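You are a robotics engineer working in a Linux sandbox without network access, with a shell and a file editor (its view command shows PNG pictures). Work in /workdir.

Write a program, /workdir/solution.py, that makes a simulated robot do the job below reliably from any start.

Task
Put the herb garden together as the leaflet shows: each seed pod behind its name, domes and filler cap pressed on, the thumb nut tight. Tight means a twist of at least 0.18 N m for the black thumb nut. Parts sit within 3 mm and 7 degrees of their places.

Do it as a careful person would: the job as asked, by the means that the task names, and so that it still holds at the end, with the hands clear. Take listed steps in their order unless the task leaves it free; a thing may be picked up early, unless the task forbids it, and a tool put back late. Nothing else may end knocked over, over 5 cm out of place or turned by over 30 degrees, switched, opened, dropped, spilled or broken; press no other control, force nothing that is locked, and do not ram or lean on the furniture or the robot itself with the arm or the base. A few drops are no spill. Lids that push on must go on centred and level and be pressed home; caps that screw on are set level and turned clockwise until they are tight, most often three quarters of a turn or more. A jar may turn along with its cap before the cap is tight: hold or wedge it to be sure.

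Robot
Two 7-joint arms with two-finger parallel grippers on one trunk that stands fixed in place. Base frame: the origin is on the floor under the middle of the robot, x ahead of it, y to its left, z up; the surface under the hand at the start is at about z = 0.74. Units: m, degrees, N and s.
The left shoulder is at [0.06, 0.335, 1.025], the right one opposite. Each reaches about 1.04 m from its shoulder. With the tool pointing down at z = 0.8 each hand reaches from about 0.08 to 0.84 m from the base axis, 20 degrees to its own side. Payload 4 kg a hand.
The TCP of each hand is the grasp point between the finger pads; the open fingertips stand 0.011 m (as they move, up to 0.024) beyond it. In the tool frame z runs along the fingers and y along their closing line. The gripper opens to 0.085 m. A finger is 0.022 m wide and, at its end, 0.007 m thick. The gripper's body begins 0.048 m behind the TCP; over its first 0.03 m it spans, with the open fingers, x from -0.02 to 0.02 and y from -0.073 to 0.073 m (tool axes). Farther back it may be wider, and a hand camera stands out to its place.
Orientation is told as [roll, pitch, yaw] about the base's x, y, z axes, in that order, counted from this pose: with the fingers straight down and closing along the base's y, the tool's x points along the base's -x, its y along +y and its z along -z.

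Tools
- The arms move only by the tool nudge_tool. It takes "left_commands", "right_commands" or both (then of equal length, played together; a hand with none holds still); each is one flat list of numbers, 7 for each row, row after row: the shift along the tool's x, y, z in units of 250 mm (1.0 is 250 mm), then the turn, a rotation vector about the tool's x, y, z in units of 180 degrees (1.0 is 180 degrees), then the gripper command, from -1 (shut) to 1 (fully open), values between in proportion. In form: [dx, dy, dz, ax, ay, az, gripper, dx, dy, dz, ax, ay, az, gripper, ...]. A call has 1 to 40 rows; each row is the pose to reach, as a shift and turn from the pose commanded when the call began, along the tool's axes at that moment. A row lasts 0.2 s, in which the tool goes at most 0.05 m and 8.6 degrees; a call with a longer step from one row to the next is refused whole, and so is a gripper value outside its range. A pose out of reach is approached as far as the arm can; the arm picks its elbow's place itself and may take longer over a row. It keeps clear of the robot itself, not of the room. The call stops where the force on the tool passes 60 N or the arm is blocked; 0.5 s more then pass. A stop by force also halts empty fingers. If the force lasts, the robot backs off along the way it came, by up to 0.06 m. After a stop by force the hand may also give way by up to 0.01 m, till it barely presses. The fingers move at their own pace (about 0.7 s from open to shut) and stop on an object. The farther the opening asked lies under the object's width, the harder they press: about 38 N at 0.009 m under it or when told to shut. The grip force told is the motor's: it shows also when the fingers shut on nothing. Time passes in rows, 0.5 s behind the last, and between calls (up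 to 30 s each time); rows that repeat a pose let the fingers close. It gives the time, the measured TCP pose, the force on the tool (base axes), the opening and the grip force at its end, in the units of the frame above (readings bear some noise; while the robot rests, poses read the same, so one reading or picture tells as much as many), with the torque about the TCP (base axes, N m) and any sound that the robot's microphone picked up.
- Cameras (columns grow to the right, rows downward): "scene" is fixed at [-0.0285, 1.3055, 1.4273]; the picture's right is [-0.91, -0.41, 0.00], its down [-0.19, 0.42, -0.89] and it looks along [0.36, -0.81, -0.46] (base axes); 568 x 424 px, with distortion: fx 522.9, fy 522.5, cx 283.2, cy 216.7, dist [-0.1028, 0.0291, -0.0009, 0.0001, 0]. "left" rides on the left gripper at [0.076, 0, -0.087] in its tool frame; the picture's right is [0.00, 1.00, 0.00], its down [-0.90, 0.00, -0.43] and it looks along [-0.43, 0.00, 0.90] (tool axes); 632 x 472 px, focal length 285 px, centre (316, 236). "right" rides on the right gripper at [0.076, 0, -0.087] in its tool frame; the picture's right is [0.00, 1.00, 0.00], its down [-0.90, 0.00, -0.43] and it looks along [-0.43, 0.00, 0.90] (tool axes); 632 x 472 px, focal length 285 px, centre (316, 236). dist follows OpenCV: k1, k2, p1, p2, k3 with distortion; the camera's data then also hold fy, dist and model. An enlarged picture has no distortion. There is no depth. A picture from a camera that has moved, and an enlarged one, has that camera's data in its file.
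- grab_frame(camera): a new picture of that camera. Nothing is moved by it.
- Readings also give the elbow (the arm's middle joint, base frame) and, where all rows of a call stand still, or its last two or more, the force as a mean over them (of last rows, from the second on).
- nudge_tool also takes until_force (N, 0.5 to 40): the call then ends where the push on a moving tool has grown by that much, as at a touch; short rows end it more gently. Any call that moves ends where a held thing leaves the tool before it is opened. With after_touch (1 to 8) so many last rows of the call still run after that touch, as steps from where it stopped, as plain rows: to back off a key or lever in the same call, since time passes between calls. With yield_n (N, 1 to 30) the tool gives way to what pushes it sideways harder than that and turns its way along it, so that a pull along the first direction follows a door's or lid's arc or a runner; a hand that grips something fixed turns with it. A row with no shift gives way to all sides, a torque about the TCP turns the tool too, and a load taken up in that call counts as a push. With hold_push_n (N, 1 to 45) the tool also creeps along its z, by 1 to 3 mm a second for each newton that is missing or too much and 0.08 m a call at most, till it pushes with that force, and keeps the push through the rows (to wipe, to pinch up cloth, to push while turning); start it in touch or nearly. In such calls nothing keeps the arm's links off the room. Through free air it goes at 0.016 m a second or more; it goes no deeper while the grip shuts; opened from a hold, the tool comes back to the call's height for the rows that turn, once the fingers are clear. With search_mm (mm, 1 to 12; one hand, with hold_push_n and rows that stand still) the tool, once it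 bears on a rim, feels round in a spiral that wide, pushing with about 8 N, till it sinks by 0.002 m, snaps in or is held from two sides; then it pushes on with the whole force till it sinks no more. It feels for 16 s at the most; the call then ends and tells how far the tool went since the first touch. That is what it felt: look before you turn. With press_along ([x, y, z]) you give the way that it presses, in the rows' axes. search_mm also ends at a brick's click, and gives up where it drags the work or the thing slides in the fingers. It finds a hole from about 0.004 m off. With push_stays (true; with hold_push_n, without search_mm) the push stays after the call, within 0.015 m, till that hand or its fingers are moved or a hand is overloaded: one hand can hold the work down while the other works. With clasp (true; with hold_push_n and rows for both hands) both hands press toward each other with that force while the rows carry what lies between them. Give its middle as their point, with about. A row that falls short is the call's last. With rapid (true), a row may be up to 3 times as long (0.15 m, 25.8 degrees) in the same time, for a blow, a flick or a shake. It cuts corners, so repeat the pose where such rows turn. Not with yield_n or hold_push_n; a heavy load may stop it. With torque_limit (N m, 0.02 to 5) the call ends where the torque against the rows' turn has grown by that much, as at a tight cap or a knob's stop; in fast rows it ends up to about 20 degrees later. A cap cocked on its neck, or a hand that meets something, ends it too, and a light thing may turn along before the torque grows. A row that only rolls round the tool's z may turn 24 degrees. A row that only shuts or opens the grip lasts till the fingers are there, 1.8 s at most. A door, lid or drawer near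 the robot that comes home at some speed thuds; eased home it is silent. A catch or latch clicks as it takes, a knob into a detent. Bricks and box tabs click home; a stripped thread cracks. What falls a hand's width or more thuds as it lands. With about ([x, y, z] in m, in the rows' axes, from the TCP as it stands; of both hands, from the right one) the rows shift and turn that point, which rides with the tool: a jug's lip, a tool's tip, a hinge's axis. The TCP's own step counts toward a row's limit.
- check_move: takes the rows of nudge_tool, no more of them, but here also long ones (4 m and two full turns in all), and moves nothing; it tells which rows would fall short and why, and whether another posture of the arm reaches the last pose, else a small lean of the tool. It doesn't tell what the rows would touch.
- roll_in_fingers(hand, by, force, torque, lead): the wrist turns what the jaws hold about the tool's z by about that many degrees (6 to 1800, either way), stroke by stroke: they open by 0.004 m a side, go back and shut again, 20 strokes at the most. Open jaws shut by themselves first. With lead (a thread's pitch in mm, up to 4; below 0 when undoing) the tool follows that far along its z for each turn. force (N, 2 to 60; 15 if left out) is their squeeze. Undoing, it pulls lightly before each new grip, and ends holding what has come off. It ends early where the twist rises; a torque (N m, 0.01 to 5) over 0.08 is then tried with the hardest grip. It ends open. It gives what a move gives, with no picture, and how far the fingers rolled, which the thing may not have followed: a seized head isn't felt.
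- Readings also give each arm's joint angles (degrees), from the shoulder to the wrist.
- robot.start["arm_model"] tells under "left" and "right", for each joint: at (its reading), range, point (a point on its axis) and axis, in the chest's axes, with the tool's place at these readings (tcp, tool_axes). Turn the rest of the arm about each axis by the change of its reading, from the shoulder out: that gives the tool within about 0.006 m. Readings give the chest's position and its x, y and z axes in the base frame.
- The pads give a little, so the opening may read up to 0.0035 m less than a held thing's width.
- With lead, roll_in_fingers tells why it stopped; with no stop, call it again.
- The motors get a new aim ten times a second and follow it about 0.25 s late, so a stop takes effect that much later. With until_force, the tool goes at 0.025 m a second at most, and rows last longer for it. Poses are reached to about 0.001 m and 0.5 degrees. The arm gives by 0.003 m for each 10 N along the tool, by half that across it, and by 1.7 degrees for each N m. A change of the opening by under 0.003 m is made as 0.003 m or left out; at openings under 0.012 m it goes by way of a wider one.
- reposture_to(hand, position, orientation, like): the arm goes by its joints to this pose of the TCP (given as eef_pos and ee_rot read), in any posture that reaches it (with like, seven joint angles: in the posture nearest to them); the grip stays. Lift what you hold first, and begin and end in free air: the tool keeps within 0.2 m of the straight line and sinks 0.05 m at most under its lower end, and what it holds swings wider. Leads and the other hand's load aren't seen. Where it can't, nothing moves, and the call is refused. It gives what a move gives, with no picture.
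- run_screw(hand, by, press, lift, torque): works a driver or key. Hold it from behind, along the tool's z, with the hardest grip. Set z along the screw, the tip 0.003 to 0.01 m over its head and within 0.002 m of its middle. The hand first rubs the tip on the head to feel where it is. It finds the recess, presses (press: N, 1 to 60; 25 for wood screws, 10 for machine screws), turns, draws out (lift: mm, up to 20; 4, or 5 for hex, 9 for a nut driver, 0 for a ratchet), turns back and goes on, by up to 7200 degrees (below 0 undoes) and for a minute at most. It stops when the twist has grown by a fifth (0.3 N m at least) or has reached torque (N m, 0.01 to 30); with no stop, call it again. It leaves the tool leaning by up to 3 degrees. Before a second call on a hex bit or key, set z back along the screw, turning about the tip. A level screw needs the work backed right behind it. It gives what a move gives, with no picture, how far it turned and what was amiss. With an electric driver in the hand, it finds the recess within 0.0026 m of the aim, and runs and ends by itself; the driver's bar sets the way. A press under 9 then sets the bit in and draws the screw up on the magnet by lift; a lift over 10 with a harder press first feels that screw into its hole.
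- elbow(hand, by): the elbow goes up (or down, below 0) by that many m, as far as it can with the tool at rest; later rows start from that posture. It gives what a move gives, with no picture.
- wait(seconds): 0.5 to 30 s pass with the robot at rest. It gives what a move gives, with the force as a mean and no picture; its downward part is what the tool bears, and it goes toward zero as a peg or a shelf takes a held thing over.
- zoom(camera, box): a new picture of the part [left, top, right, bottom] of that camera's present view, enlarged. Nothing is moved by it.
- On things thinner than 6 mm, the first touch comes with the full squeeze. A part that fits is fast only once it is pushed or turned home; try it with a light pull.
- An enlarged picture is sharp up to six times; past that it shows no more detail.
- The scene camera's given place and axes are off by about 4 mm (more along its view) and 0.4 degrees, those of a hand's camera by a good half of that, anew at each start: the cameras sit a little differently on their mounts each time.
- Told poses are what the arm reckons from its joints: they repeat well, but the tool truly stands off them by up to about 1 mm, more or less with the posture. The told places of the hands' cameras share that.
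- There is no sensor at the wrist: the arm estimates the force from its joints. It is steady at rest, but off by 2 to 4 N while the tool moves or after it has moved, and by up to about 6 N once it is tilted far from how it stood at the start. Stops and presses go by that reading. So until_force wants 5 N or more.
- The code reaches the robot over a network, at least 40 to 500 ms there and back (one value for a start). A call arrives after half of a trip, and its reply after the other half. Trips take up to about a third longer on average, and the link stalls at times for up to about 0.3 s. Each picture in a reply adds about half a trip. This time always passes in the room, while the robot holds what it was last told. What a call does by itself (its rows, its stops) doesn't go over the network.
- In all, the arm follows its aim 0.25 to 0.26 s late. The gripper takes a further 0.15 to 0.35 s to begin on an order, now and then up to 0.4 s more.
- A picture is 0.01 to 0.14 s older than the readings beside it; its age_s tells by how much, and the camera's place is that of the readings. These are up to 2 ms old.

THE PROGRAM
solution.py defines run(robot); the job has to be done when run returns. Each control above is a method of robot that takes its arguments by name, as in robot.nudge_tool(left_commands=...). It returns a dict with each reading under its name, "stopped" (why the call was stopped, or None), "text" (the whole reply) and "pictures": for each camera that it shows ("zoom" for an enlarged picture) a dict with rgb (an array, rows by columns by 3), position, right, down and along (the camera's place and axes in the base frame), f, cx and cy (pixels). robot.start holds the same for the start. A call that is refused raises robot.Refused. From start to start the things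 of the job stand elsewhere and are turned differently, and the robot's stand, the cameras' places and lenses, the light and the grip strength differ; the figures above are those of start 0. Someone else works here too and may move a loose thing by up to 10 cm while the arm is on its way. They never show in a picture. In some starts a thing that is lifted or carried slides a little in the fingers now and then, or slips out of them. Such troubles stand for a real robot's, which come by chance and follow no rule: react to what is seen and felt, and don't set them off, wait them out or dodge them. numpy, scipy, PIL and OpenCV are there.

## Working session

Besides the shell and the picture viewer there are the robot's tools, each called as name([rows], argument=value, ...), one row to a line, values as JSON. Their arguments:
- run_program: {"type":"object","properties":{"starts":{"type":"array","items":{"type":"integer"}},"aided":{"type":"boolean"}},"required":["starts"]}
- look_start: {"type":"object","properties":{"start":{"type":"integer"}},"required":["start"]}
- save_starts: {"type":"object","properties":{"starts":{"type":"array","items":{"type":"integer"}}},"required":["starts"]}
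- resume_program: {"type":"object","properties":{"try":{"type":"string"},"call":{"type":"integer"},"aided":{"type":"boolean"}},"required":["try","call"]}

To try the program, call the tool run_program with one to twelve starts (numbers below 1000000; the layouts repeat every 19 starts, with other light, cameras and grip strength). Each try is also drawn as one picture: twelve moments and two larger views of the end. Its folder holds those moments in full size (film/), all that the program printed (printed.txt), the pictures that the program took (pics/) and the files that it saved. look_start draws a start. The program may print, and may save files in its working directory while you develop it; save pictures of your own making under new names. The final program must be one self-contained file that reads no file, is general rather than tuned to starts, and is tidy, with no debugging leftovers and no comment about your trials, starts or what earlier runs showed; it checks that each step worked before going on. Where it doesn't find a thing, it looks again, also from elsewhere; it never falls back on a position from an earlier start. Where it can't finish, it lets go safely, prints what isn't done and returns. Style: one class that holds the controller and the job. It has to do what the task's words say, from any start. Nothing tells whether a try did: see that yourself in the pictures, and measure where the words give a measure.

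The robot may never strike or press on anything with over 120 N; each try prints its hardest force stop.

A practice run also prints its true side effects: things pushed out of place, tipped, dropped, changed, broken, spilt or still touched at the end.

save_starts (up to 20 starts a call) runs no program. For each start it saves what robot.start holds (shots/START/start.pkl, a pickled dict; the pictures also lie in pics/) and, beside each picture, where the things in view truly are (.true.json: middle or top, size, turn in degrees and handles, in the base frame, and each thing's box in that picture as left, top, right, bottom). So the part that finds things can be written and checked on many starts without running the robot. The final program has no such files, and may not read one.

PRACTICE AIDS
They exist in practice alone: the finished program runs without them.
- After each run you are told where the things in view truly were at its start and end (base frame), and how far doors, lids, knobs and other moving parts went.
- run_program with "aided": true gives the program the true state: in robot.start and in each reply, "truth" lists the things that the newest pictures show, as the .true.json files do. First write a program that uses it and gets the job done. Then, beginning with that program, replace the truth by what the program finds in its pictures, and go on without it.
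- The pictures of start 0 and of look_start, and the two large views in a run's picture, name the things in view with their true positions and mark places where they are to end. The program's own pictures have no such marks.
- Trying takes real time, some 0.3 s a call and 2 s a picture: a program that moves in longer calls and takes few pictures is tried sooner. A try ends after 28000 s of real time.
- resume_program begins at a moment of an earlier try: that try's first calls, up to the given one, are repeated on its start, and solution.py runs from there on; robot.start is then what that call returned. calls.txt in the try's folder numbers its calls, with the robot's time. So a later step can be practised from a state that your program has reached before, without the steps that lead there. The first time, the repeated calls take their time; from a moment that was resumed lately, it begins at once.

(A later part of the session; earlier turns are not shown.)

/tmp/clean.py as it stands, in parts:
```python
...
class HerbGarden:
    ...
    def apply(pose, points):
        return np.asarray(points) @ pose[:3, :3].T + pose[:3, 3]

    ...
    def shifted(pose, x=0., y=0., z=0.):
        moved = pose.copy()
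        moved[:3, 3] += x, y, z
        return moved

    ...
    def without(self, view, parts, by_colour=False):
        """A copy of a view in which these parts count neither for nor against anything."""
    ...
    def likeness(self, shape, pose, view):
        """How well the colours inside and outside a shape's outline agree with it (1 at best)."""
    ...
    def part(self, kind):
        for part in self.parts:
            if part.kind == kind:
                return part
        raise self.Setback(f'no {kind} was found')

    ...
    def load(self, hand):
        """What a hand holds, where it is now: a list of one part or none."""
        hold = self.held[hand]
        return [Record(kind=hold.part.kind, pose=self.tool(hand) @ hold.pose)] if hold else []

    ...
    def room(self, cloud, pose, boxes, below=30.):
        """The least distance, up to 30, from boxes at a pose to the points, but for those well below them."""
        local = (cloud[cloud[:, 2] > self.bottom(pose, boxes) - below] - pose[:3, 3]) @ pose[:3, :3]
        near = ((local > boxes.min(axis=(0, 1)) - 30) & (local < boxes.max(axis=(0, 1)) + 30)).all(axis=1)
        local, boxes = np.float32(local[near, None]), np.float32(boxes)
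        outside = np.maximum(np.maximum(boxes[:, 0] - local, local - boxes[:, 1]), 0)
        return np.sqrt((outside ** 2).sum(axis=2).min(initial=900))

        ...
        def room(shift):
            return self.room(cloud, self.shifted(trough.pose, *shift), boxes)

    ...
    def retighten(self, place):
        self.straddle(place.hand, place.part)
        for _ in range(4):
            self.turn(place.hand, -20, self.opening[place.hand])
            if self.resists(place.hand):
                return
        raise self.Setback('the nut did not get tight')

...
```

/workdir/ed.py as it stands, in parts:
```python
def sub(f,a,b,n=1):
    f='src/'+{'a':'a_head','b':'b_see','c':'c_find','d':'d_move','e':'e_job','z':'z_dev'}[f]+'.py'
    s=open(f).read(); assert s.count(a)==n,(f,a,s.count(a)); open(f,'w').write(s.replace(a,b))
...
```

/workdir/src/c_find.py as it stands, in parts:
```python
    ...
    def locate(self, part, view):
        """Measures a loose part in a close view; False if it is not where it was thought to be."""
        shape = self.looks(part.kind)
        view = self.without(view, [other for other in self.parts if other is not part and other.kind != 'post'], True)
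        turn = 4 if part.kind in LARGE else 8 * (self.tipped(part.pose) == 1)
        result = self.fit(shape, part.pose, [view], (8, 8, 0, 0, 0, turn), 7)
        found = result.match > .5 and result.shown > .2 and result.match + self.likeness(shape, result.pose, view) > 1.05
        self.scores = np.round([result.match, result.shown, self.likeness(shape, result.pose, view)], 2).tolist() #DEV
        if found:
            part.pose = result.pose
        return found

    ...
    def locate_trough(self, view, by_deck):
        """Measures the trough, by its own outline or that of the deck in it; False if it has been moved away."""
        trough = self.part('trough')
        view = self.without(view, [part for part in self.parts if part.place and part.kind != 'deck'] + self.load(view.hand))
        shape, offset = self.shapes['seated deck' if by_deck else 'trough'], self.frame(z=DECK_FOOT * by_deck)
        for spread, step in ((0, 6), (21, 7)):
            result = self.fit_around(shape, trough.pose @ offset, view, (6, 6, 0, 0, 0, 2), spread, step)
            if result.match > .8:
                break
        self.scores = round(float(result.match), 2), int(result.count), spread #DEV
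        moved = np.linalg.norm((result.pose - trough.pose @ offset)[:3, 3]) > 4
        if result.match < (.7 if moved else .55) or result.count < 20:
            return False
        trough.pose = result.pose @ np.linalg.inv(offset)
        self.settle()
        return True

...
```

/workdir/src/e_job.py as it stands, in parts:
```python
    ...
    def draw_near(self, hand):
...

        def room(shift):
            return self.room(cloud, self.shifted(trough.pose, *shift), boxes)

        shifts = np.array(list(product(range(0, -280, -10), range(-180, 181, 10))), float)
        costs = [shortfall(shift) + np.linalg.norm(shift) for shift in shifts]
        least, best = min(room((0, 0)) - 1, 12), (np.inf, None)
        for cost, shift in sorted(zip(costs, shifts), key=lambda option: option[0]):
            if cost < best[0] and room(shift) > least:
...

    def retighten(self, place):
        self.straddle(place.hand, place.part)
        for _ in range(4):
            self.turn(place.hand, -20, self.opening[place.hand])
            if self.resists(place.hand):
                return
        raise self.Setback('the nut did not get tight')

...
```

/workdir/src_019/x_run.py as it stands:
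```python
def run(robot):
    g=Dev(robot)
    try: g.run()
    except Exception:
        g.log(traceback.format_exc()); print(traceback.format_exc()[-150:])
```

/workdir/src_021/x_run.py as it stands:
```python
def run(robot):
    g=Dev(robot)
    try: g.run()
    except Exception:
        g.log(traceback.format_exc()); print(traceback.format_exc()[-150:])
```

```bash
cd /workdir; cat > p5.py <<'E'
from ed import *
sub('c',"""        found = result.match > .5 and result.shown > .2 and result.match + self.likeness(shape, result.pose, view) > 1.05
""","""        found = result.shown > .2 and result.match > max(.5, 1.05 - self.likeness(shape, result.pose, view))
""")
sub('c',"""        view = self.without(view, [part for part in self.parts if part.place and part.kind != 'deck'] + self.load(view.hand))
""","""        seated = [part for part in self.parts if part.place and part.kind != 'deck']
        view = self.without(view, seated + self.load(view.hand))
""")
sub('e',"""        def room(shift):
            return self.room(cloud, self.shifted(trough.pose, *shift), boxes)
""","""        def room(shift):
            \"\"\"The way left to other things, or till the trough juts out too far over the mat's edge.\"\"\"
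            pose = self.shifted(trough.pose, *shift)
            feet = self.apply(pose, list(product(*boxes[0].T)))[:, :2].tolist()
            inside = min(cv2.pointPolygonTest(self.mat, foot, True) for foot in feet)
            return min(self.room(cloud, pose, boxes), inside + 25)
""")
sub('e',"""    def retighten(self, place):
""","""    def retighten(self, place):
        \"\"\"Gives the seated nut one more twist and makes sure that it takes it.\"\"\"
""")
E
python p5.py; (timeout 500 python dry.py 0 2 4 7 10 13 > /tmp/d1.txt 2>&1 &  timeout 500 python dry.py 14 16 21 26 34 37 > /tmp/d2.txt 2>&1; wait); grep -v "put together" /tmp/d1.txt /tmp/d2.txt | cut -c1-260; grep -c "put together" /tmp/d1.txt /tmp/d2.txt; sh mk.sh z_dev.py x_run.py
```

```text
/tmp/d1.txt:0 39s sim459 calls252 drag[-20. -20.] deck:r(2) bask:l(1) bask:r(1) bask:r(0) bask:r(0) basi:r(1) chiv:r-8(2) dill:r(0) thym:r(1) dome:r(9) dome:r(7) dome:r(6) dome:r(6) cap:l-8(11) dips:l-8(5) post:l(0) hood:l(0) nut:r(8) 0
/tmp/d1.txt:2 37s sim472 calls252 drag[-190.   50.] deck:r-8(7) bask:r(0) bask:r(1) bask:r(0) bask:r16(4) basi:r(0) chiv:r(0) dill:r(1) thym:r(0) dome:r(7) dome:r(6) dome:r(6) dome:r(6) cap:r8(9) dips:l-8(9) post:l(0) hood:l(0) nut:l(2) 0
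/tmp/d1.txt:4 35s sim468 calls252 drag[-150.  -50.] deck:l(2) bask:r(2) bask:r(1) bask:r25(6) bask:l35(9) basi:r(2) chiv:r(1) dill:r(0) thym:r(0) dome:r(7) dome:r(7) dome:r(6) dome:r(6) cap:l-8(10) dips:l-25(11) post:l(1) hood:l(2) nut:l(2) 0
/tmp/d1.txt:7 33s sim455 calls252 drag[-160.   20.] deck:r(5) bask:r(0) bask:r(1) bask:r(0) bask:r8(2) basi:r(0) chiv:r(0) dill:r(0) thym:r(0) dome:r-8(7) dome:r(6) dome:r(6) dome:r(6) cap:l8(10) dips:l8(7) post:l(1) hood:l(2) nut:l(2) 0
/tmp/d1.txt:10 37s sim465 calls250 drag[-130.  -30.] deck:l(2) bask:l(1) bask:r(2) bask:r(1) bask:r8(3) basi:r(0) chiv:r(0) dill:r8(3) thym:r(0) dome:r(7) dome:r(6) dome:r(6) dome:r(6) cap:l-8(12) dips:l-8(7) post:l(1) hood:l(1) nut:l(5) 0
/tmp/d1.txt:13 30s sim468 calls251 drag[-80.  30.] deck:l(3) bask:r(1) bask:r(1) bask:r8(2) bask:r25(6) basi:r(1) chiv:r(1) dill:r(0) thym:r(0) dome:r(7) dome:r(6) dome:r(6) dome:r(6) cap:l-8(11) dips:l25(16) post:l(1) hood:l(2) nut:l(2) 0
/tmp/d2.txt:14 38s sim457 calls251 drag[-80.  60.] deck:r(4) bask:r(0) bask:r-8(2) bask:r(0) bask:r(0) basi:r(0) chiv:r-8(2) dill:r(0) thym:r-16(3) dome:r-16(9) dome:r-8(8) dome:r(6) dome:r(6) cap:r-8(9) dips:r-8(5) post:r(1) hood:l(3) nut:r(3) 0
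/tmp/d2.txt:16 42s sim467 calls253 drag[-180.  -50.] deck:l(4) bask:l(0) bask:l8(3) bask:l(1) bask:r-8(3) basi:r(1) chiv:r(1) dill:r(0) thym:r(0) dome:r(7) dome:r(6) dome:r(6) dome:r(6) cap:l-8(10) dips:l-8(5) post:l(1) hood:l(2) nut:l(2) 0
/tmp/d2.txt:21 38s sim470 calls252 drag[-180.   50.] deck:r-8(7) bask:r(0) bask:r(1) bask:r(0) bask:r8(4) basi:r(0) chiv:r(0) dill:r(1) thym:r(0) dome:r(7) dome:r(6) dome:r(6) dome:r(6) cap:r8(9) dips:r25(9) post:l(1) hood:l(0) nut:l(2) 0
/tmp/d2.txt:26 34s sim454 calls252 drag[-160.   20.] deck:r(5) bask:r(0) bask:r(1) bask:r(0) bask:r8(2) basi:r(0) chiv:r(0) dill:r(0) thym:r(0) dome:r(7) dome:r(6) dome:r(6) dome:r(6) cap:l8(10) dips:l8(7) post:l(1) hood:l(2) nut:l(2) 0
/tmp/d2.txt:34 35s sim476 calls252 drag[-40. -40.] deck:l(2) bask:r(2) bask:r(0) bask:r(1) bask:r16(5) basi:r(1) chiv:r(1) dill:r(0) thym:r(0) dome:r(7) dome:r(7) dome:r(6) dome:r(6) cap:r-8(10) dips:l-8(10) post:l8(3) hood:l(4) nut:r(3) 0
/tmp/d2.txt:37 38s sim455 calls251 drag[-130.  -20.] deck:r(4) bask:r(0) bask:r(1) bask:r(0) bask:r(0) basi:r(0) chiv:r(0) dill:r16(3) thym:r(0) dome:r-8(7) dome:r(6) dome:r(6) dome:r8(8) cap:r8(11) dips:r8(6) post:l(1) hood:l(2) nut:l(2) 0
/tmp/d1.txt:6
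/tmp/d2.txt:6
```

run_program(starts=[69,70,71,72,73,74,75,76,77,78,79,80], aided=false)

```text
start 69: the program ran to its end; ended at 761 s after 429 calls; force stops 0; side effects: none; picture: runs/025_start69/film.png
truly, at the start (base frame, m): herb trough middle [0.607, 0.059, 0.776], turned -5.0 degrees; grey planter deck middle [0.33, 0.095, 0.755], turned -83.0 degrees; net basket middle [0.497, -0.436, 0.768], turned 41.0 degrees; green basil pod middle [0.63, -0.086, 0.767], turned -113.0 degrees; net basket middle [0.49, -0.111, 0.768], turned -106.0 degrees; purple chive pod middle [0.306, -0.159, 0.767], turned -76.0 degrees; net basket middle [0.684, -0.249, 0.768], turned 145.0 degrees; yellow dill pod middle [0.46, -0.209, 0.767], turned -111.0 degrees; net basket middle [0.689, -0.372, 0.768], turned -177.0 degrees; red thyme pod middle [0.388, -0.178, 0.767], turned -53.0 degrees; orange dipstick middle [0.485, 0.221, 0.775], turned 82.0 degrees; lamp post middle [0.57, 0.345, 0.836], turned -90.0 degrees; white lamp hood middle [0.513, 0.504, 0.75], turned 168.0 degrees; clear dome middle [0.307, -0.243, 0.758], turned -94.0 degrees; clear dome middle [0.396, -0.299, 0.758], turned -108.0 degrees; clear dome middle [0.537, -0.207, 0.758], turned -178.0 degrees
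truly, at the end (base frame, m): herb trough middle [0.529, 0.049, 0.776], turned -5.0 degrees; grey planter deck middle [0.527, 0.03, 0.819], turned -5.0 degrees; net basket middle [0.476, 0.027, 0.798], turned 97.0 degrees; green basil pod middle [0.412, 0.033, 0.813], turned -89.0 degrees; net basket middle [0.412, 0.033, 0.798], turned -82.0 degrees; purple chive pod middle [0.477, 0.026, 0.813], turned -66.0 degrees; net basket middle [0.576, 0.017, 0.798], turned 174.0 degrees; net basket middle [0.643, 0.011, 0.798], turned -139.0 degrees; red thyme pod middle [0.642, 0.011, 0.813], turned -55.0 degrees; orange dipstick middle [0.448, 0.074, 0.795], turned 77.0 degrees; lamp post middle [0.533, 0.108, 0.861], turned -95.0 degrees; white lamp hood middle [0.53, 0.06, 0.929], turned -5.0 degrees; clear dome middle [0.412, 0.033, 0.837], turned -73.0 degrees; clear dome middle [0.476, 0.027, 0.837], turned -69.0 degrees; clear dome middle [0.643, 0.011, 0.837], turned -169.0 degrees; clear dome middle [0.576, 0.017, 0.837], turned -43.0 degrees
Trying again, as the dipstick cannot be brought to its place as it is held.
The herb garden is put together.

start 70: the program ran to its end; ended at 776 s after 427 calls; force stops 0; side effects: none; picture: runs/025_start70/film.png
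truly, at the start (base frame, m): herb trough middle [0.635, -0.007, 0.776], turned -84.0 degrees; grey planter deck middle [0.449, -0.082, 0.755], turned 83.0 degrees; net basket middle [0.439, -0.503, 0.768], turned -141.0 degrees; green basil pod middle [0.575, -0.292, 0.767], turned -127.0 degrees; net basket middle [0.556, -0.497, 0.768], turned 110.0 degrees; purple chive pod middle [0.385, -0.299, 0.767], turned -63.0 degrees; net basket middle [0.872, -0.335, 0.768], turned -51.0 degrees; yellow dill pod middle [0.736, -0.292, 0.767], turned 69.0 degrees; net basket middle [0.762, -0.489, 0.768], turned -165.0 degrees; red thyme pod middle [0.631, -0.309, 0.767], turned -72.0 degrees; orange dipstick middle [0.779, -0.085, 0.775], turned 175.0 degrees; lamp post middle [0.67, 0.245, 0.836], turned -90.0 degrees; white lamp hood middle [0.542, 0.482, 0.75], turned -172.0 degrees; clear dome middle [0.475, -0.326, 0.758], turned -158.0 degrees; clear dome middle [0.444, -0.414, 0.758], turned -90.0 degrees; clear dome middle [0.579, -0.405, 0.758], turned 100.0 degrees
truly, at the end (base frame, m): herb trough middle [0.558, 0.013, 0.776], turned -84.0 degrees; grey planter deck middle [0.541, 0.011, 0.819], turned -84.0 degrees; net basket middle [0.521, 0.126, 0.798], turned -72.0 degrees; green basil pod middle [0.522, 0.126, 0.813], turned -88.0 degrees; net basket middle [0.528, 0.06, 0.798], turned 175.0 degrees; purple chive pod middle [0.529, 0.06, 0.813], turned -29.0 degrees; net basket middle [0.545, -0.105, 0.798], turned 12.0 degrees; yellow dill pod middle [0.539, -0.041, 0.813], turned 105.0 degrees; net basket middle [0.539, -0.04, 0.798], turned -84.0 degrees; red thyme pod middle [0.545, -0.105, 0.813], turned -54.0 degrees; orange dipstick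 middle [0.568, 0.097, 0.795], turned 32.0 degrees; lamp post middle [0.617, 0.02, 0.861], turned -84.0 degrees; white lamp hood middle [0.569, 0.014, 0.929], turned -83.0 degrees; clear dome middle [0.528, 0.06, 0.837], turned -121.0 degrees; clear dome middle [0.521, 0.126, 0.837], turned -38.0 degrees; clear dome middle [0.539, -0.04, 0.837], turned 136.0 degrees
Trying again, as the deck slipped out of the fingers.
The herb garden is put together.

start 71: the program ran to its end; ended at 728 s after 393 calls; force stops 0; side effects: none; picture: runs/025_start71/film.png
truly, at the start (base frame, m): herb trough middle [0.569, -0.164, 0.776], turned -18.0 degrees; grey planter deck middle [0.264, -0.057, 0.755], turned -84.0 degrees; net basket middle [0.261, -0.615, 0.768], turned 135.0 degrees; green basil pod middle [0.446, -0.343, 0.767], turned -84.0 degrees; net basket middle [0.573, -0.642, 0.768], turned 96.0 degrees; purple chive pod middle [0.3, -0.396, 0.767], turned -89.0 degrees; net basket middle [0.311, -0.275, 0.768], turned -151.0 degrees; yellow dill pod middle [0.599, -0.363, 0.767], turned -85.0 degrees; net basket middle [0.523, -0.358, 0.768], turned 46.0 degrees; red thyme pod middle [0.247, -0.385, 0.767], turned -84.0 degrees; orange dipstick middle [0.431, 0.001, 0.775], turned 111.0 degrees; lamp post middle [0.52, 0.145, 0.836], turned -90.0 degrees; white lamp hood middle [0.51, 0.324, 0.75], turned -40.0 degrees; clear dome middle [0.247, -0.462, 0.758], turned -176.0 degrees; clear dome middle [0.374, -0.451, 0.758], turned -100.0 degrees; clear dome middle [0.455, -0.465, 0.758], turned -83.0 degrees
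truly, at the end (base frame, m): herb trough middle [0.488, -0.105, 0.776], turned -18.0 degrees; grey planter deck middle [0.483, -0.122, 0.819], turned -18.0 degrees; net basket middle [0.371, -0.092, 0.798], turned -139.0 degrees; green basil pod middle [0.372, -0.092, 0.813], turned -42.0 degrees; net basket middle [0.591, -0.166, 0.798], turned 139.0 degrees; purple chive pod middle [0.435, -0.113, 0.813], turned -78.0 degrees; net basket middle [0.434, -0.113, 0.798], turned -170.0 degrees; yellow dill pod middle [0.528, -0.144, 0.813], turned -60.0 degrees; net basket middle [0.528, -0.145, 0.798], turned 72.0 degrees; red thyme pod middle [0.59, -0.166, 0.813], turned -43.0 degrees; orange dipstick middle [0.416, -0.061, 0.795], turned 107.0 degrees; lamp post middle [0.507, -0.049, 0.861], turned -108.0 degrees; white lamp hood middle [0.493, -0.095, 0.929], turned -17.0 degrees; clear dome middle [0.371, -0.092, 0.837], turned -89.0 degrees; clear dome middle [0.434, -0.113, 0.837], turned -59.0 degrees; clear dome middle [0.528, -0.145, 0.837], turned -42.0 degrees
The herb garden is put together.

start 72: the program ran to its end; ended at 845 s after 414 calls; force stops 0; side effects: none; picture: runs/025_start72/film.png
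truly, at the start (base frame, m): herb trough middle [0.61, -0.018, 0.776], turned -91.0 degrees; grey planter deck middle [0.421, -0.061, 0.755], turned -88.0 degrees; net basket middle [0.423, -0.295, 0.768], turned -72.0 degrees; green basil pod middle [0.568, -0.334, 0.767], turned -80.0 degrees; net basket middle [0.532, -0.539, 0.768], turned 32.0 degrees; purple chive pod middle [0.518, -0.297, 0.767], turned -97.0 degrees; net basket middle [0.644, -0.277, 0.768], turned -170.0 degrees; yellow dill pod middle [0.668, -0.383, 0.767], turned 25.0 degrees; net basket middle [0.833, -0.347, 0.768], turned -141.0 degrees; red thyme pod middle [0.575, -0.265, 0.767], turned -82.0 degrees; orange dipstick middle [0.722, 0.047, 0.775], turned 13.0 degrees; lamp post middle [0.67, 0.195, 0.836], turned -90.0 degrees; white lamp hood middle [0.512, 0.362, 0.75], turned -176.0 degrees; clear dome middle [0.407, -0.44, 0.758], turned -83.0 degrees; clear dome middle [0.517, -0.414, 0.758], turned -87.0 degrees; clear dome middle [0.593, -0.443, 0.758], turned -81.0 degrees
truly, at the end (base frame, m): herb trough middle [0.542, -0.072, 0.776], turned -96.0 degrees; grey planter deck middle [0.523, -0.07, 0.819], turned -96.0 degrees; net basket middle [0.527, 0.047, 0.798], turned -44.0 degrees; green basil pod middle [0.526, 0.047, 0.813], turned -43.0 degrees; net basket middle [0.519, -0.019, 0.798], turned 86.0 degrees; purple chive pod middle [0.52, -0.018, 0.813], turned -74.0 degrees; net basket middle [0.512, -0.119, 0.798], turned -129.0 degrees; yellow dill pod middle [0.512, -0.118, 0.813], turned 50.0 degrees; net basket middle [0.503, -0.184, 0.798], turned -91.0 degrees; red thyme pod middle [0.503, -0.184, 0.813], turned -76.0 degrees; orange dipstick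 middle [0.568, 0.009, 0.795], turned 7.0 degrees; lamp post middle [0.6, -0.078, 0.861], turned -96.0 degrees; white lamp hood middle [0.552, -0.074, 0.929], turned -95.0 degrees; clear dome middle [0.527, 0.047, 0.837], turned -30.0 degrees; clear dome middle [0.519, -0.019, 0.837], turned -48.0 degrees; clear dome middle [0.512, -0.119, 0.837], turned -23.0 degrees
Trying again, as the dipstick cannot be brought to its place as it is held.
The herb garden is put together.

start 73: the program ran to its end; ended at 923 s after 435 calls; force stops 0; side effects: none; picture: runs/025_start73/film.png
truly, at the start (base frame, m): herb trough middle [0.694, 0.051, 0.776], turned -176.0 degrees; grey planter deck middle [0.44, 0.015, 0.755], turned -85.0 degrees; net basket middle [0.569, -0.123, 0.768], turned 137.0 degrees; green basil pod middle [0.642, -0.209, 0.767], turned -104.0 degrees; net basket middle [0.528, -0.205, 0.768], turned -105.0 degrees; purple chive pod middle [0.454, -0.293, 0.767], turned -92.0 degrees; net basket middle [0.401, -0.196, 0.768], turned 17.0 degrees; yellow dill pod middle [0.698, -0.176, 0.767], turned -95.0 degrees; net basket middle [0.73, -0.092, 0.768], turned 165.0 degrees; red thyme pod middle [0.506, -0.272, 0.767], turned -104.0 degrees; orange dipstick middle [0.365, 0.354, 0.775], turned -92.0 degrees; lamp post middle [0.67, 0.295, 0.836], turned -90.0 degrees; white lamp hood middle [0.577, 0.499, 0.75], turned -34.0 degrees; clear dome middle [0.481, -0.456, 0.758], turned 92.0 degrees; clear dome middle [0.446, -0.364, 0.758], turned -104.0 degrees; clear dome middle [0.532, -0.345, 0.758], turned -102.0 degrees
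truly, at the end (base frame, m): herb trough middle [0.523, 0.003, 0.776], turned -176.0 degrees; grey planter deck middle [0.523, 0.021, 0.819], turned -175.0 degrees; net basket middle [0.472, 0.026, 0.798], turned 157.0 degrees; green basil pod middle [0.637, 0.038, 0.813], turned -82.0 degrees; net basket middle [0.573, 0.033, 0.798], turned -131.0 degrees; purple chive pod middle [0.573, 0.033, 0.813], turned -88.0 degrees; net basket middle [0.638, 0.039, 0.798], turned 51.0 degrees; yellow dill pod middle [0.472, 0.025, 0.813], turned -78.0 degrees; net basket middle [0.407, 0.02, 0.798], turned -175.0 degrees; red thyme pod middle [0.407, 0.02, 0.813], turned -71.0 degrees; orange dipstick middle [0.609, -0.008, 0.795], turned -133.0 degrees; lamp post middle [0.528, -0.056, 0.861], turned -176.0 degrees; white lamp hood middle [0.524, -0.008, 0.929], turned -175.0 degrees; clear dome middle [0.573, 0.033, 0.837], turned 141.0 degrees; clear dome middle [0.638, 0.039, 0.837], turned -71.0 degrees; clear dome middle [0.472, 0.026, 0.837], turned -56.0 degrees
Trying again, as the post slipped out of the fingers.
The herb garden is put together.

start 74: the program ran to its end; ended at 885 s after 409 calls; force stops 0; side effects: none; picture: runs/025_start74/film.png
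truly, at the start (base frame, m): herb trough middle [0.595, 0.0, 0.776], turned 90.0 degrees; grey planter deck middle [0.368, -0.005, 0.755], turned -92.0 degrees; net basket middle [0.362, -0.241, 0.768], turned 101.0 degrees; green basil pod middle [0.459, -0.253, 0.767], turned -95.0 degrees; net basket middle [0.534, -0.242, 0.768], turned -20.0 degrees; purple chive pod middle [0.384, -0.326, 0.767], turned -64.0 degrees; net basket middle [0.771, -0.171, 0.768], turned -149.0 degrees; yellow dill pod middle [0.682, -0.296, 0.767], turned -99.0 degrees; net basket middle [0.742, -0.438, 0.768], turned -91.0 degrees; red thyme pod middle [0.438, -0.337, 0.767], turned 22.0 degrees; orange dipstick middle [0.418, 0.201, 0.775], turned 119.0 degrees; lamp post middle [0.62, 0.245, 0.836], turned -90.0 degrees; white lamp hood middle [0.508, 0.421, 0.75], turned 44.0 degrees; clear dome middle [0.361, -0.401, 0.758], turned 24.0 degrees; clear dome middle [0.509, -0.337, 0.758], turned -94.0 degrees; clear dome middle [0.603, -0.322, 0.758], turned -100.0 degrees
truly, at the end (base frame, m): herb trough middle [0.568, -0.017, 0.776], turned 90.0 degrees; grey planter deck middle [0.587, -0.017, 0.819], turned 90.0 degrees; net basket middle [0.595, -0.133, 0.798], turned 100.0 degrees; green basil pod middle [0.594, -0.133, 0.813], turned -81.0 degrees; net basket middle [0.595, -0.067, 0.798], turned 12.0 degrees; purple chive pod middle [0.595, -0.067, 0.813], turned 41.0 degrees; net basket middle [0.597, 0.099, 0.798], turned -99.0 degrees; yellow dill pod middle [0.596, 0.034, 0.813], turned -79.0 degrees; net basket middle [0.596, 0.033, 0.798], turned -47.0 degrees; red thyme pod middle [0.598, 0.098, 0.813], turned 79.0 degrees; orange dipstick middle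 [0.551, -0.101, 0.795], turned 89.0 degrees; lamp post middle [0.51, -0.017, 0.861], turned -90.0 degrees; white lamp hood middle [0.558, -0.016, 0.929], turned 90.0 degrees; clear dome middle [0.595, -0.133, 0.837], turned 52.0 degrees; clear dome middle [0.595, -0.067, 0.837], turned -65.0 degrees; clear dome middle [0.596, 0.033, 0.837], turned -55.0 degrees
Trying again, as the basket slipped out of the fingers.
The herb garden is put together.

start 75: the program ran to its end; ended at 838 s after 408 calls; force stops 0; side effects: none; picture: runs/025_start75/film.png
truly, at the start (base frame, m): herb trough middle [0.678, -0.027, 0.776], turned 7.0 degrees; grey planter deck middle [0.422, -0.021, 0.755], turned 92.0 degrees; net basket middle [0.394, -0.507, 0.768], turned -56.0 degrees; green basil pod middle [0.665, -0.219, 0.767], turned -177.0 degrees; net basket middle [0.491, -0.251, 0.768], turned 74.0 degrees; purple chive pod middle [0.39, -0.264, 0.767], turned -74.0 degrees; net basket middle [0.593, -0.203, 0.768], turned 168.0 degrees; yellow dill pod middle [0.811, -0.188, 0.767], turned -66.0 degrees; net basket middle [0.72, -0.509, 0.768], turned 55.0 degrees; red thyme pod middle [0.569, -0.318, 0.767], turned -96.0 degrees; orange dipstick middle [0.583, 0.119, 0.775], turned 64.0 degrees; lamp post middle [0.67, 0.245, 0.836], turned -90.0 degrees; white lamp hood middle [0.625, 0.446, 0.75], turned 13.0 degrees; clear dome middle [0.4, -0.347, 0.758], turned -82.0 degrees; clear dome middle [0.473, -0.464, 0.758], turned -99.0 degrees; clear dome middle [0.592, -0.458, 0.758], turned -58.0 degrees
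truly, at the end (base frame, m): herb trough middle [0.559, -0.057, 0.776], turned 7.0 degrees; grey planter deck middle [0.562, -0.075, 0.819], turned 7.0 degrees; net basket middle [0.447, -0.095, 0.798], turned -4.0 degrees; green basil pod middle [0.448, -0.094, 0.813], turned -154.0 degrees; net basket middle [0.513, -0.088, 0.798], turned 95.0 degrees; purple chive pod middle [0.513, -0.088, 0.813], turned -53.0 degrees; net basket middle [0.612, -0.077, 0.798], turned -169.0 degrees; yellow dill pod middle [0.612, -0.077, 0.813], turned -42.0 degrees; net basket middle [0.678, -0.07, 0.798], turned 112.0 degrees; red thyme pod middle [0.678, -0.071, 0.813], turned -75.0 degrees; orange dipstick middle [0.474, -0.048, 0.795], turned -4.0 degrees; lamp post middle [0.552, 0.001, 0.861], turned -83.0 degrees; white lamp hood middle [0.558, -0.046, 0.929], turned 8.0 degrees; clear dome middle [0.447, -0.095, 0.837], turned -44.0 degrees; clear dome middle [0.513, -0.088, 0.837], turned -48.0 degrees; clear dome middle [0.612, -0.077, 0.837], turned -22.0 degrees
The herb garden is put together.

start 76: the program ran to its end; ended at 805 s after 413 calls; force stops 0; side effects: none; picture: runs/025_start76/film.png
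truly, at the start (base frame, m): herb trough middle [0.508, 0.116, 0.776], turned -90.0 degrees; grey planter deck middle [0.336, 0.11, 0.755], turned -93.0 degrees; net basket middle [0.421, -0.404, 0.768], turned 58.0 degrees; green basil pod middle [0.598, -0.109, 0.767], turned -70.0 degrees; net basket middle [0.51, -0.161, 0.768], turned 64.0 degrees; purple chive pod middle [0.283, -0.244, 0.767], turned -117.0 degrees; net basket middle [0.679, -0.051, 0.768], turned -68.0 degrees; yellow dill pod middle [0.672, -0.137, 0.767], turned -124.0 degrees; net basket middle [0.335, -0.111, 0.768], turned -69.0 degrees; red thyme pod middle [0.324, -0.18, 0.767], turned -107.0 degrees; orange dipstick middle [0.628, 0.187, 0.775], turned -150.0 degrees; lamp post middle [0.57, 0.345, 0.836], turned -90.0 degrees; white lamp hood middle [0.517, 0.524, 0.75], turned -32.0 degrees; clear dome middle [0.403, -0.23, 0.758], turned -85.0 degrees; clear dome middle [0.396, -0.306, 0.758], turned -92.0 degrees; clear dome middle [0.477, -0.302, 0.758], turned -89.0 degrees
truly, at the end (base frame, m): herb trough middle [0.49, 0.099, 0.776], turned -91.0 degrees; grey planter deck middle [0.471, 0.099, 0.819], turned -91.0 degrees; net basket middle [0.464, 0.149, 0.798], turned 118.0 degrees; green basil pod middle [0.466, 0.215, 0.813], turned -41.0 degrees; net basket middle [0.464, 0.049, 0.798], turned 94.0 degrees; purple chive pod middle [0.465, 0.149, 0.813], turned -87.0 degrees; net basket middle [0.46, -0.017, 0.798], turned -54.0 degrees; yellow dill pod middle [0.465, 0.049, 0.813], turned -95.0 degrees; net basket middle [0.465, 0.214, 0.798], turned -25.0 degrees; red thyme pod middle [0.461, -0.016, 0.813], turned -100.0 degrees; orange dipstick middle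 [0.509, 0.18, 0.795], turned -151.0 degrees; lamp post middle [0.549, 0.099, 0.861], turned -91.0 degrees; white lamp hood middle [0.501, 0.099, 0.929], turned -90.0 degrees; clear dome middle [0.464, 0.149, 0.837], turned -59.0 degrees; clear dome middle [0.465, 0.214, 0.837], turned -36.0 degrees; clear dome middle [0.464, 0.049, 0.837], turned -60.0 degrees
Trying again, as the hood slipped out of the fingers.
The herb garden is put together.

start 77: the program ran to its end; ended at 790 s after 399 calls; force stops 0; side effects: none; picture: runs/025_start77/film.png
truly, at the start (base frame, m): herb trough middle [0.679, 0.087, 0.776], turned 101.0 degrees; grey planter deck middle [0.443, 0.103, 0.755], turned -79.0 degrees; net basket middle [0.407, -0.395, 0.768], turned -133.0 degrees; green basil pod middle [0.501, -0.119, 0.767], turned -121.0 degrees; net basket middle [0.581, -0.168, 0.768], turned 86.0 degrees; purple chive pod middle [0.54, -0.234, 0.767], turned -106.0 degrees; net basket middle [0.387, -0.13, 0.768], turned -160.0 degrees; yellow dill pod middle [0.605, -0.244, 0.767], turned -117.0 degrees; net basket middle [0.769, -0.181, 0.768], turned 32.0 degrees; red thyme pod middle [0.454, -0.214, 0.767], turned 149.0 degrees; orange dipstick middle [0.38, 0.358, 0.775], turned 119.0 degrees; lamp post middle [0.67, 0.345, 0.836], turned -90.0 degrees; white lamp hood middle [0.623, 0.526, 0.75], turned -8.0 degrees; clear dome middle [0.41, -0.303, 0.758], turned -90.0 degrees; clear dome middle [0.497, -0.344, 0.758], turned -140.0 degrees; clear dome middle [0.593, -0.318, 0.758], turned -103.0 degrees
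truly, at the end (base frame, m): herb trough middle [0.551, 0.038, 0.776], turned 101.0 degrees; grey planter deck middle [0.57, 0.042, 0.819], turned 101.0 degrees; net basket middle [0.587, -0.006, 0.798], turned -82.0 degrees; green basil pod middle [0.602, -0.071, 0.813], turned -123.0 degrees; net basket middle [0.569, 0.092, 0.798], turned 97.0 degrees; purple chive pod middle [0.587, -0.007, 0.813], turned -13.0 degrees; net basket middle [0.601, -0.07, 0.798], turned -148.0 degrees; yellow dill pod middle [0.57, 0.092, 0.813], turned -89.0 degrees; net basket middle [0.556, 0.158, 0.798], turned 88.0 degrees; red thyme pod middle [0.556, 0.158, 0.813], turned -170.0 degrees; orange dipstick middle [0.551, -0.046, 0.795], turned 41.0 degrees; lamp post middle [0.493, 0.027, 0.861], turned -169.0 degrees; white lamp hood middle [0.54, 0.038, 0.929], turned 102.0 degrees; clear dome middle [0.601, -0.07, 0.837], turned -64.0 degrees; clear dome middle [0.587, -0.006, 0.837], turned -110.0 degrees; clear dome middle [0.569, 0.092, 0.837], turned -76.0 degrees
The herb garden is put together.

start 78: the program ran to its end; ended at 695 s after 384 calls; force stops 0; side effects: none; picture: runs/025_start78/film.png
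truly, at the start (base frame, m): herb trough middle [0.714, -0.075, 0.776], turned 167.0 degrees; grey planter deck middle [0.452, -0.009, 0.755], turned -91.0 degrees; net basket middle [0.617, -0.264, 0.768], turned -113.0 degrees; green basil pod middle [0.607, -0.388, 0.767], turned 23.0 degrees; net basket middle [0.721, -0.277, 0.768], turned -160.0 degrees; purple chive pod middle [0.413, -0.375, 0.767], turned -106.0 degrees; net basket middle [0.796, -0.312, 0.768], turned -11.0 degrees; yellow dill pod middle [0.747, -0.374, 0.767], turned -81.0 degrees; net basket middle [0.401, -0.289, 0.768], turned -74.0 degrees; red thyme pod middle [0.529, -0.281, 0.767], turned 136.0 degrees; orange dipstick middle [0.714, 0.093, 0.775], turned -123.0 degrees; lamp post middle [0.67, 0.195, 0.836], turned -90.0 degrees; white lamp hood middle [0.566, 0.359, 0.75], turned -156.0 degrees; clear dome middle [0.41, -0.464, 0.758], turned -56.0 degrees; clear dome middle [0.503, -0.474, 0.758], turned -123.0 degrees; clear dome middle [0.535, -0.368, 0.758], turned -72.0 degrees
truly, at the end (base frame, m): herb trough middle [0.533, -0.026, 0.776], turned 168.0 degrees; grey planter deck middle [0.538, -0.008, 0.819], turned 168.0 degrees; net basket middle [0.589, -0.011, 0.798], turned -81.0 degrees; green basil pod middle [0.653, -0.027, 0.813], turned 57.0 degrees; net basket middle [0.49, 0.009, 0.798], turned -121.0 degrees; purple chive pod middle [0.589, -0.01, 0.813], turned -75.0 degrees; net basket middle [0.426, 0.025, 0.798], turned -11.0 degrees; yellow dill pod middle [0.491, 0.008, 0.813], turned -54.0 degrees; net basket middle [0.652, -0.026, 0.798], turned -56.0 degrees; red thyme pod middle [0.426, 0.025, 0.813], turned 173.0 degrees; orange dipstick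 middle [0.611, -0.061, 0.795], turned -110.0 degrees; lamp post middle [0.521, -0.083, 0.861], turned -102.0 degrees; white lamp hood middle [0.53, -0.036, 0.929], turned 168.0 degrees; clear dome middle [0.652, -0.026, 0.837], turned -8.0 degrees; clear dome middle [0.589, -0.011, 0.837], turned -74.0 degrees; clear dome middle [0.49, 0.009, 0.837], turned -18.0 degrees
The herb garden is put together.

start 79: the program ran to its end; ended at 901 s after 450 calls; force stops 0; side effects: none; picture: runs/025_start79/film.png
truly, at the start (base frame, m): herb trough middle [0.564, 0.045, 0.776], turned -90.0 degrees; grey planter deck middle [0.394, 0.053, 0.755], turned -84.0 degrees; net basket middle [0.414, -0.497, 0.768], turned 133.0 degrees; green basil pod middle [0.488, -0.174, 0.767], turned -73.0 degrees; net basket middle [0.783, 0.015, 0.768], turned 66.0 degrees; purple chive pod middle [0.338, -0.206, 0.767], turned -31.0 degrees; net basket middle [0.769, -0.368, 0.768], turned 70.0 degrees; yellow dill pod middle [0.706, -0.252, 0.767], turned -107.0 degrees; net basket middle [0.607, -0.2, 0.768], turned -134.0 degrees; red thyme pod middle [0.47, -0.283, 0.767], turned 131.0 degrees; orange dipstick middle [0.623, 0.239, 0.775], turned -139.0 degrees; lamp post middle [0.62, 0.295, 0.836], turned -90.0 degrees; white lamp hood middle [0.502, 0.483, 0.75], turned 143.0 degrees; clear dome middle [0.359, -0.314, 0.758], turned -65.0 degrees; clear dome middle [0.455, -0.368, 0.758], turned 50.0 degrees; clear dome middle [0.546, -0.374, 0.758], turned -101.0 degrees
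truly, at the end (base frame, m): herb trough middle [0.553, 0.042, 0.776], turned -90.0 degrees; grey planter deck middle [0.536, 0.042, 0.819], turned -90.0 degrees; net basket middle [0.528, 0.159, 0.798], turned -151.0 degrees; green basil pod middle [0.528, 0.159, 0.813], turned -40.0 degrees; net basket middle [0.527, -0.074, 0.798], turned 155.0 degrees; purple chive pod middle [0.526, 0.093, 0.813], turned 16.0 degrees; net basket middle [0.529, -0.007, 0.798], turned 131.0 degrees; yellow dill pod middle [0.529, -0.007, 0.813], turned -63.0 degrees; net basket middle [0.527, 0.093, 0.798], turned -103.0 degrees; red thyme pod middle [0.527, -0.074, 0.813], turned 147.0 degrees; orange dipstick middle [0.572, 0.126, 0.795], turned -94.0 degrees; lamp post middle [0.612, 0.043, 0.861], turned -90.0 degrees; white lamp hood middle [0.564, 0.042, 0.929], turned -89.0 degrees; clear dome middle [0.528, 0.159, 0.837], turned -126.0 degrees; clear dome middle [0.527, 0.093, 0.837], turned 114.0 degrees; clear dome middle [0.529, -0.007, 0.837], turned -88.0 degrees
Trying again, as the deck slipped out of the fingers.
Trying again, as the basket slipped out of the fingers.
The herb garden is put together.

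start 80: the program ran to its end; ended at 786 s after 389 calls; force stops 0; side effects: none; picture: runs/025_start80/film.png
truly, at the start (base frame, m): herb trough middle [0.674, 0.126, 0.776], turned -86.0 degrees; grey planter deck middle [0.498, 0.095, 0.755], turned -88.0 degrees; net basket middle [0.584, -0.431, 0.768], turned 98.0 degrees; green basil pod middle [0.657, -0.201, 0.767], turned -79.0 degrees; net basket middle [0.869, 0.051, 0.768], turned -89.0 degrees; purple chive pod middle [0.439, -0.18, 0.767], turned 58.0 degrees; net basket middle [0.815, -0.076, 0.768], turned -158.0 degrees; yellow dill pod middle [0.728, -0.223, 0.767], turned 175.0 degrees; net basket middle [0.628, -0.119, 0.768], turned -128.0 degrees; red thyme pod middle [0.491, -0.138, 0.767], turned -96.0 degrees; orange dipstick middle [0.812, 0.144, 0.775], turned -173.0 degrees; lamp post middle [0.72, 0.345, 0.836], turned -90.0 degrees; white lamp hood middle [0.659, 0.509, 0.75], turned -156.0 degrees; clear dome middle [0.473, -0.323, 0.758], turned -74.0 degrees; clear dome middle [0.568, -0.272, 0.758], turned -90.0 degrees; clear dome middle [0.646, -0.293, 0.758], turned -19.0 degrees
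truly, at the end (base frame, m): herb trough middle [0.537, 0.079, 0.776], turned -86.0 degrees; grey planter deck middle [0.519, 0.077, 0.819], turned -86.0 degrees; net basket middle [0.504, 0.192, 0.798], turned 159.0 degrees; green basil pod middle [0.504, 0.191, 0.813], turned -45.0 degrees; net basket middle [0.52, -0.038, 0.798], turned -143.0 degrees; purple chive pod middle [0.509, 0.127, 0.813], turned 78.0 degrees; net basket middle [0.515, 0.027, 0.798], turned -109.0 degrees; yellow dill pod middle [0.515, 0.027, 0.813], turned -152.0 degrees; net basket middle [0.508, 0.127, 0.798], turned -139.0 degrees; red thyme pod middle [0.52, -0.039, 0.813], turned -91.0 degrees; orange dipstick middle [0.55, 0.162, 0.795], turned 72.0 degrees; lamp post middle [0.595, 0.083, 0.861], turned -86.0 degrees; white lamp hood middle [0.548, 0.079, 0.929], turned -85.0 degrees; clear dome middle [0.504, 0.192, 0.837], turned -26.0 degrees; clear dome middle [0.508, 0.127, 0.837], turned -56.0 degrees; clear dome middle [0.515, 0.027, 0.837], turned 13.0 degrees
The herb garden is put together.
```

```bash
cd /workdir; ls; ls src; cat chk.py; cat ev.sh; cat clean.sh; ls runs | tail -20
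```

```text
chk.py
clean.sh
col.py
crop.py
dry.py
dry2.py
e1.py
e2.py
e3.py
e4.py
e5.py
e6.py
e7.py
e8.py
e9.py
ed.py
ev.sh
head.py
lay.py
lg.sh
meas.py
mk.sh
mkres.py
mont.py
moved.py
mv.py
p1.py
p2.py
p3.py
p4.py
p5.py
pics
rb.py
runs
shots
solution.py
src
src_015
src_017
src_018
src_019
src_021
start0
t1.py
t10.py
t11.py
t12.py
t13.py
t14.py
t15.py
t16.py
t17.py
t18.py
t19.py
t2.py
t20.py
t21.py
t22.py
t23.py
t24.py
t25.py
t26.py
t27.py
t28.py
t29.py
t3.py
t30.py
t31.py
t32.py
t33.py
t34.py
t35.py
t36.py
t37.py
t38.py
t39.py
t4.py
t40.py
t41.py
t42.py
t43.py
t44.py
t45.py
t46.py
t5.py
t6.py
t7.py
t8.py
t9.py
tp.py
tr.py
v
vw.py
a_head.py
b_see.py
c_find.py
d_move.py
e_job.py
x_data.py
x_drop.py
x_flip.py
x_mode.py
x_nut.py
x_run.py
x_state.py
x_tw.py
z_dev.py
import sys,re,pickle,cv2,numpy as np
run=int(sys.argv[1]); ims=[]
for s in map(int,sys.argv[2:]):
    L=open(f'runs/{run:03d}_start{s}/log.txt').read().split('\n'); out=[]
    for i,l in enumerate(L):
        if ' resists ' in l:
            a,b=(float(re.search(r'Tz (\S+)',L[i-k])[1]) for k in(2,1)); out.append(round(a-b,2))
    print(s,out,[l.split('locate_hood')[1][:8] for l in L if 'locate_hood' in l and 'view' not in l])
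    n=[int(re.search(r'view (\d+)',l)[1]) for l in L if ' view ' in l][-1]
    im=cv2.imdecode(pickle.load(open(f'runs/{run:03d}_start{s}/v{n:03d}.pkl','rb'))['picture']['jpg'],1)[:,:,::-1].copy()
    cv2.putText(im,str(s),(5,25),0,.9,(0,255,255),2); ims.append(cv2.resize(im,(474,354),interpolation=cv2.INTER_AREA))
while len(ims)%4: ims.append(ims[0]*0)
cv2.imwrite('v/m1.png',np.vstack([np.hstack(ims[i:i+4]) for i in range(0,len(ims),4)]))
# ev.sh run start from to [width]
awk -v a=$3 -v b=$4 '{c=substr($2,2)+0} c>=a&&c<=b' runs/$(printf %03d $1)_start$2/log.txt | grep -v '  \. \|locate_trough (True\|relocate_trough\| view \| aim  \| pick  \| insert  \| inspect  \|let_go  \|None) (\|install RAISED\|insert RAISED\|pick RAISED\|resists' | sed 's/, / /g; s/ ([0-9]*s)$//; s/\.\([0-9]\) / /g; s/-0 /0 /g; s/Setback//; s/ =*$//' | tr -d "'[]{}()" | cut -d' ' -f2- | cut -c1-${5:-130}
cd /workdir/src; cat a_head.py b_see.py c_find.py d_move.py e_job.py | grep -v '#DEV' | python -c "import sys;print(sys.stdin.read().rstrip())" > ${1:-../solution.py}
021_start64
021_start65
021_start66
021_start67
021_start68
022_start68
023_start68
024_start59
025_start69
025_start70
025_start71
025_start72
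025_start73
025_start74
025_start75
025_start76
025_start77
025_start78
025_start79
025_start80
```

```bash
cd /workdir; python chk.py 25 69 70 71 72 73 74 75 76 77 78 79 80
```

```text
69 [0.03, 0.03, 0.36, 0.51, 0.46] [' (-3.6, ', ' (0.2, [']
70 [-0.07, 0.02, 0.22, 0.28, 0.4, 0.41] [' (-2.9, ', ' (0.7, [']
71 [0.07, 0.06, 0.38, 0.46, 0.58] [' (-4.1, ', ' (1.0, [']
72 [-0.03, 0.01, 0.57, 0.47, 0.65] [' (-3.0, ', ' (1.3, [']
73 [0.04, -0.03, 0.62, 0.45, 0.67] [' (-3.6, ', ' (0.3, [']
74 [0.03, 0.06, 0.32, 0.41, 0.58] [' (-4.1, ', ' (0.6, [']
75 [0.17, 0.03, 0.49, 0.52, 0.33] [' (-4.1, ', ' (1.3, [']
76 [-0.04, -0.07, 0.33, 0.31, 0.28] [' (-3.7, ', ' (0.6, [']
77 [0.06, 0.06, 0.56, 0.29, 0.53] [' (-3.9, ', ' (0.4, [']
78 [0.04, 0.0, 0.43, 0.5, 0.42] [' (-4.0, ', ' (0.8, [']
79 [0.11, 0.04, 0.58, 0.56, 0.27] [' (-3.7, ', ' (0.6, [']
80 [0.07, 0.09, 0.56, 0.43, 0.28] [' (-2.8, ', ' (0.5, [']
```

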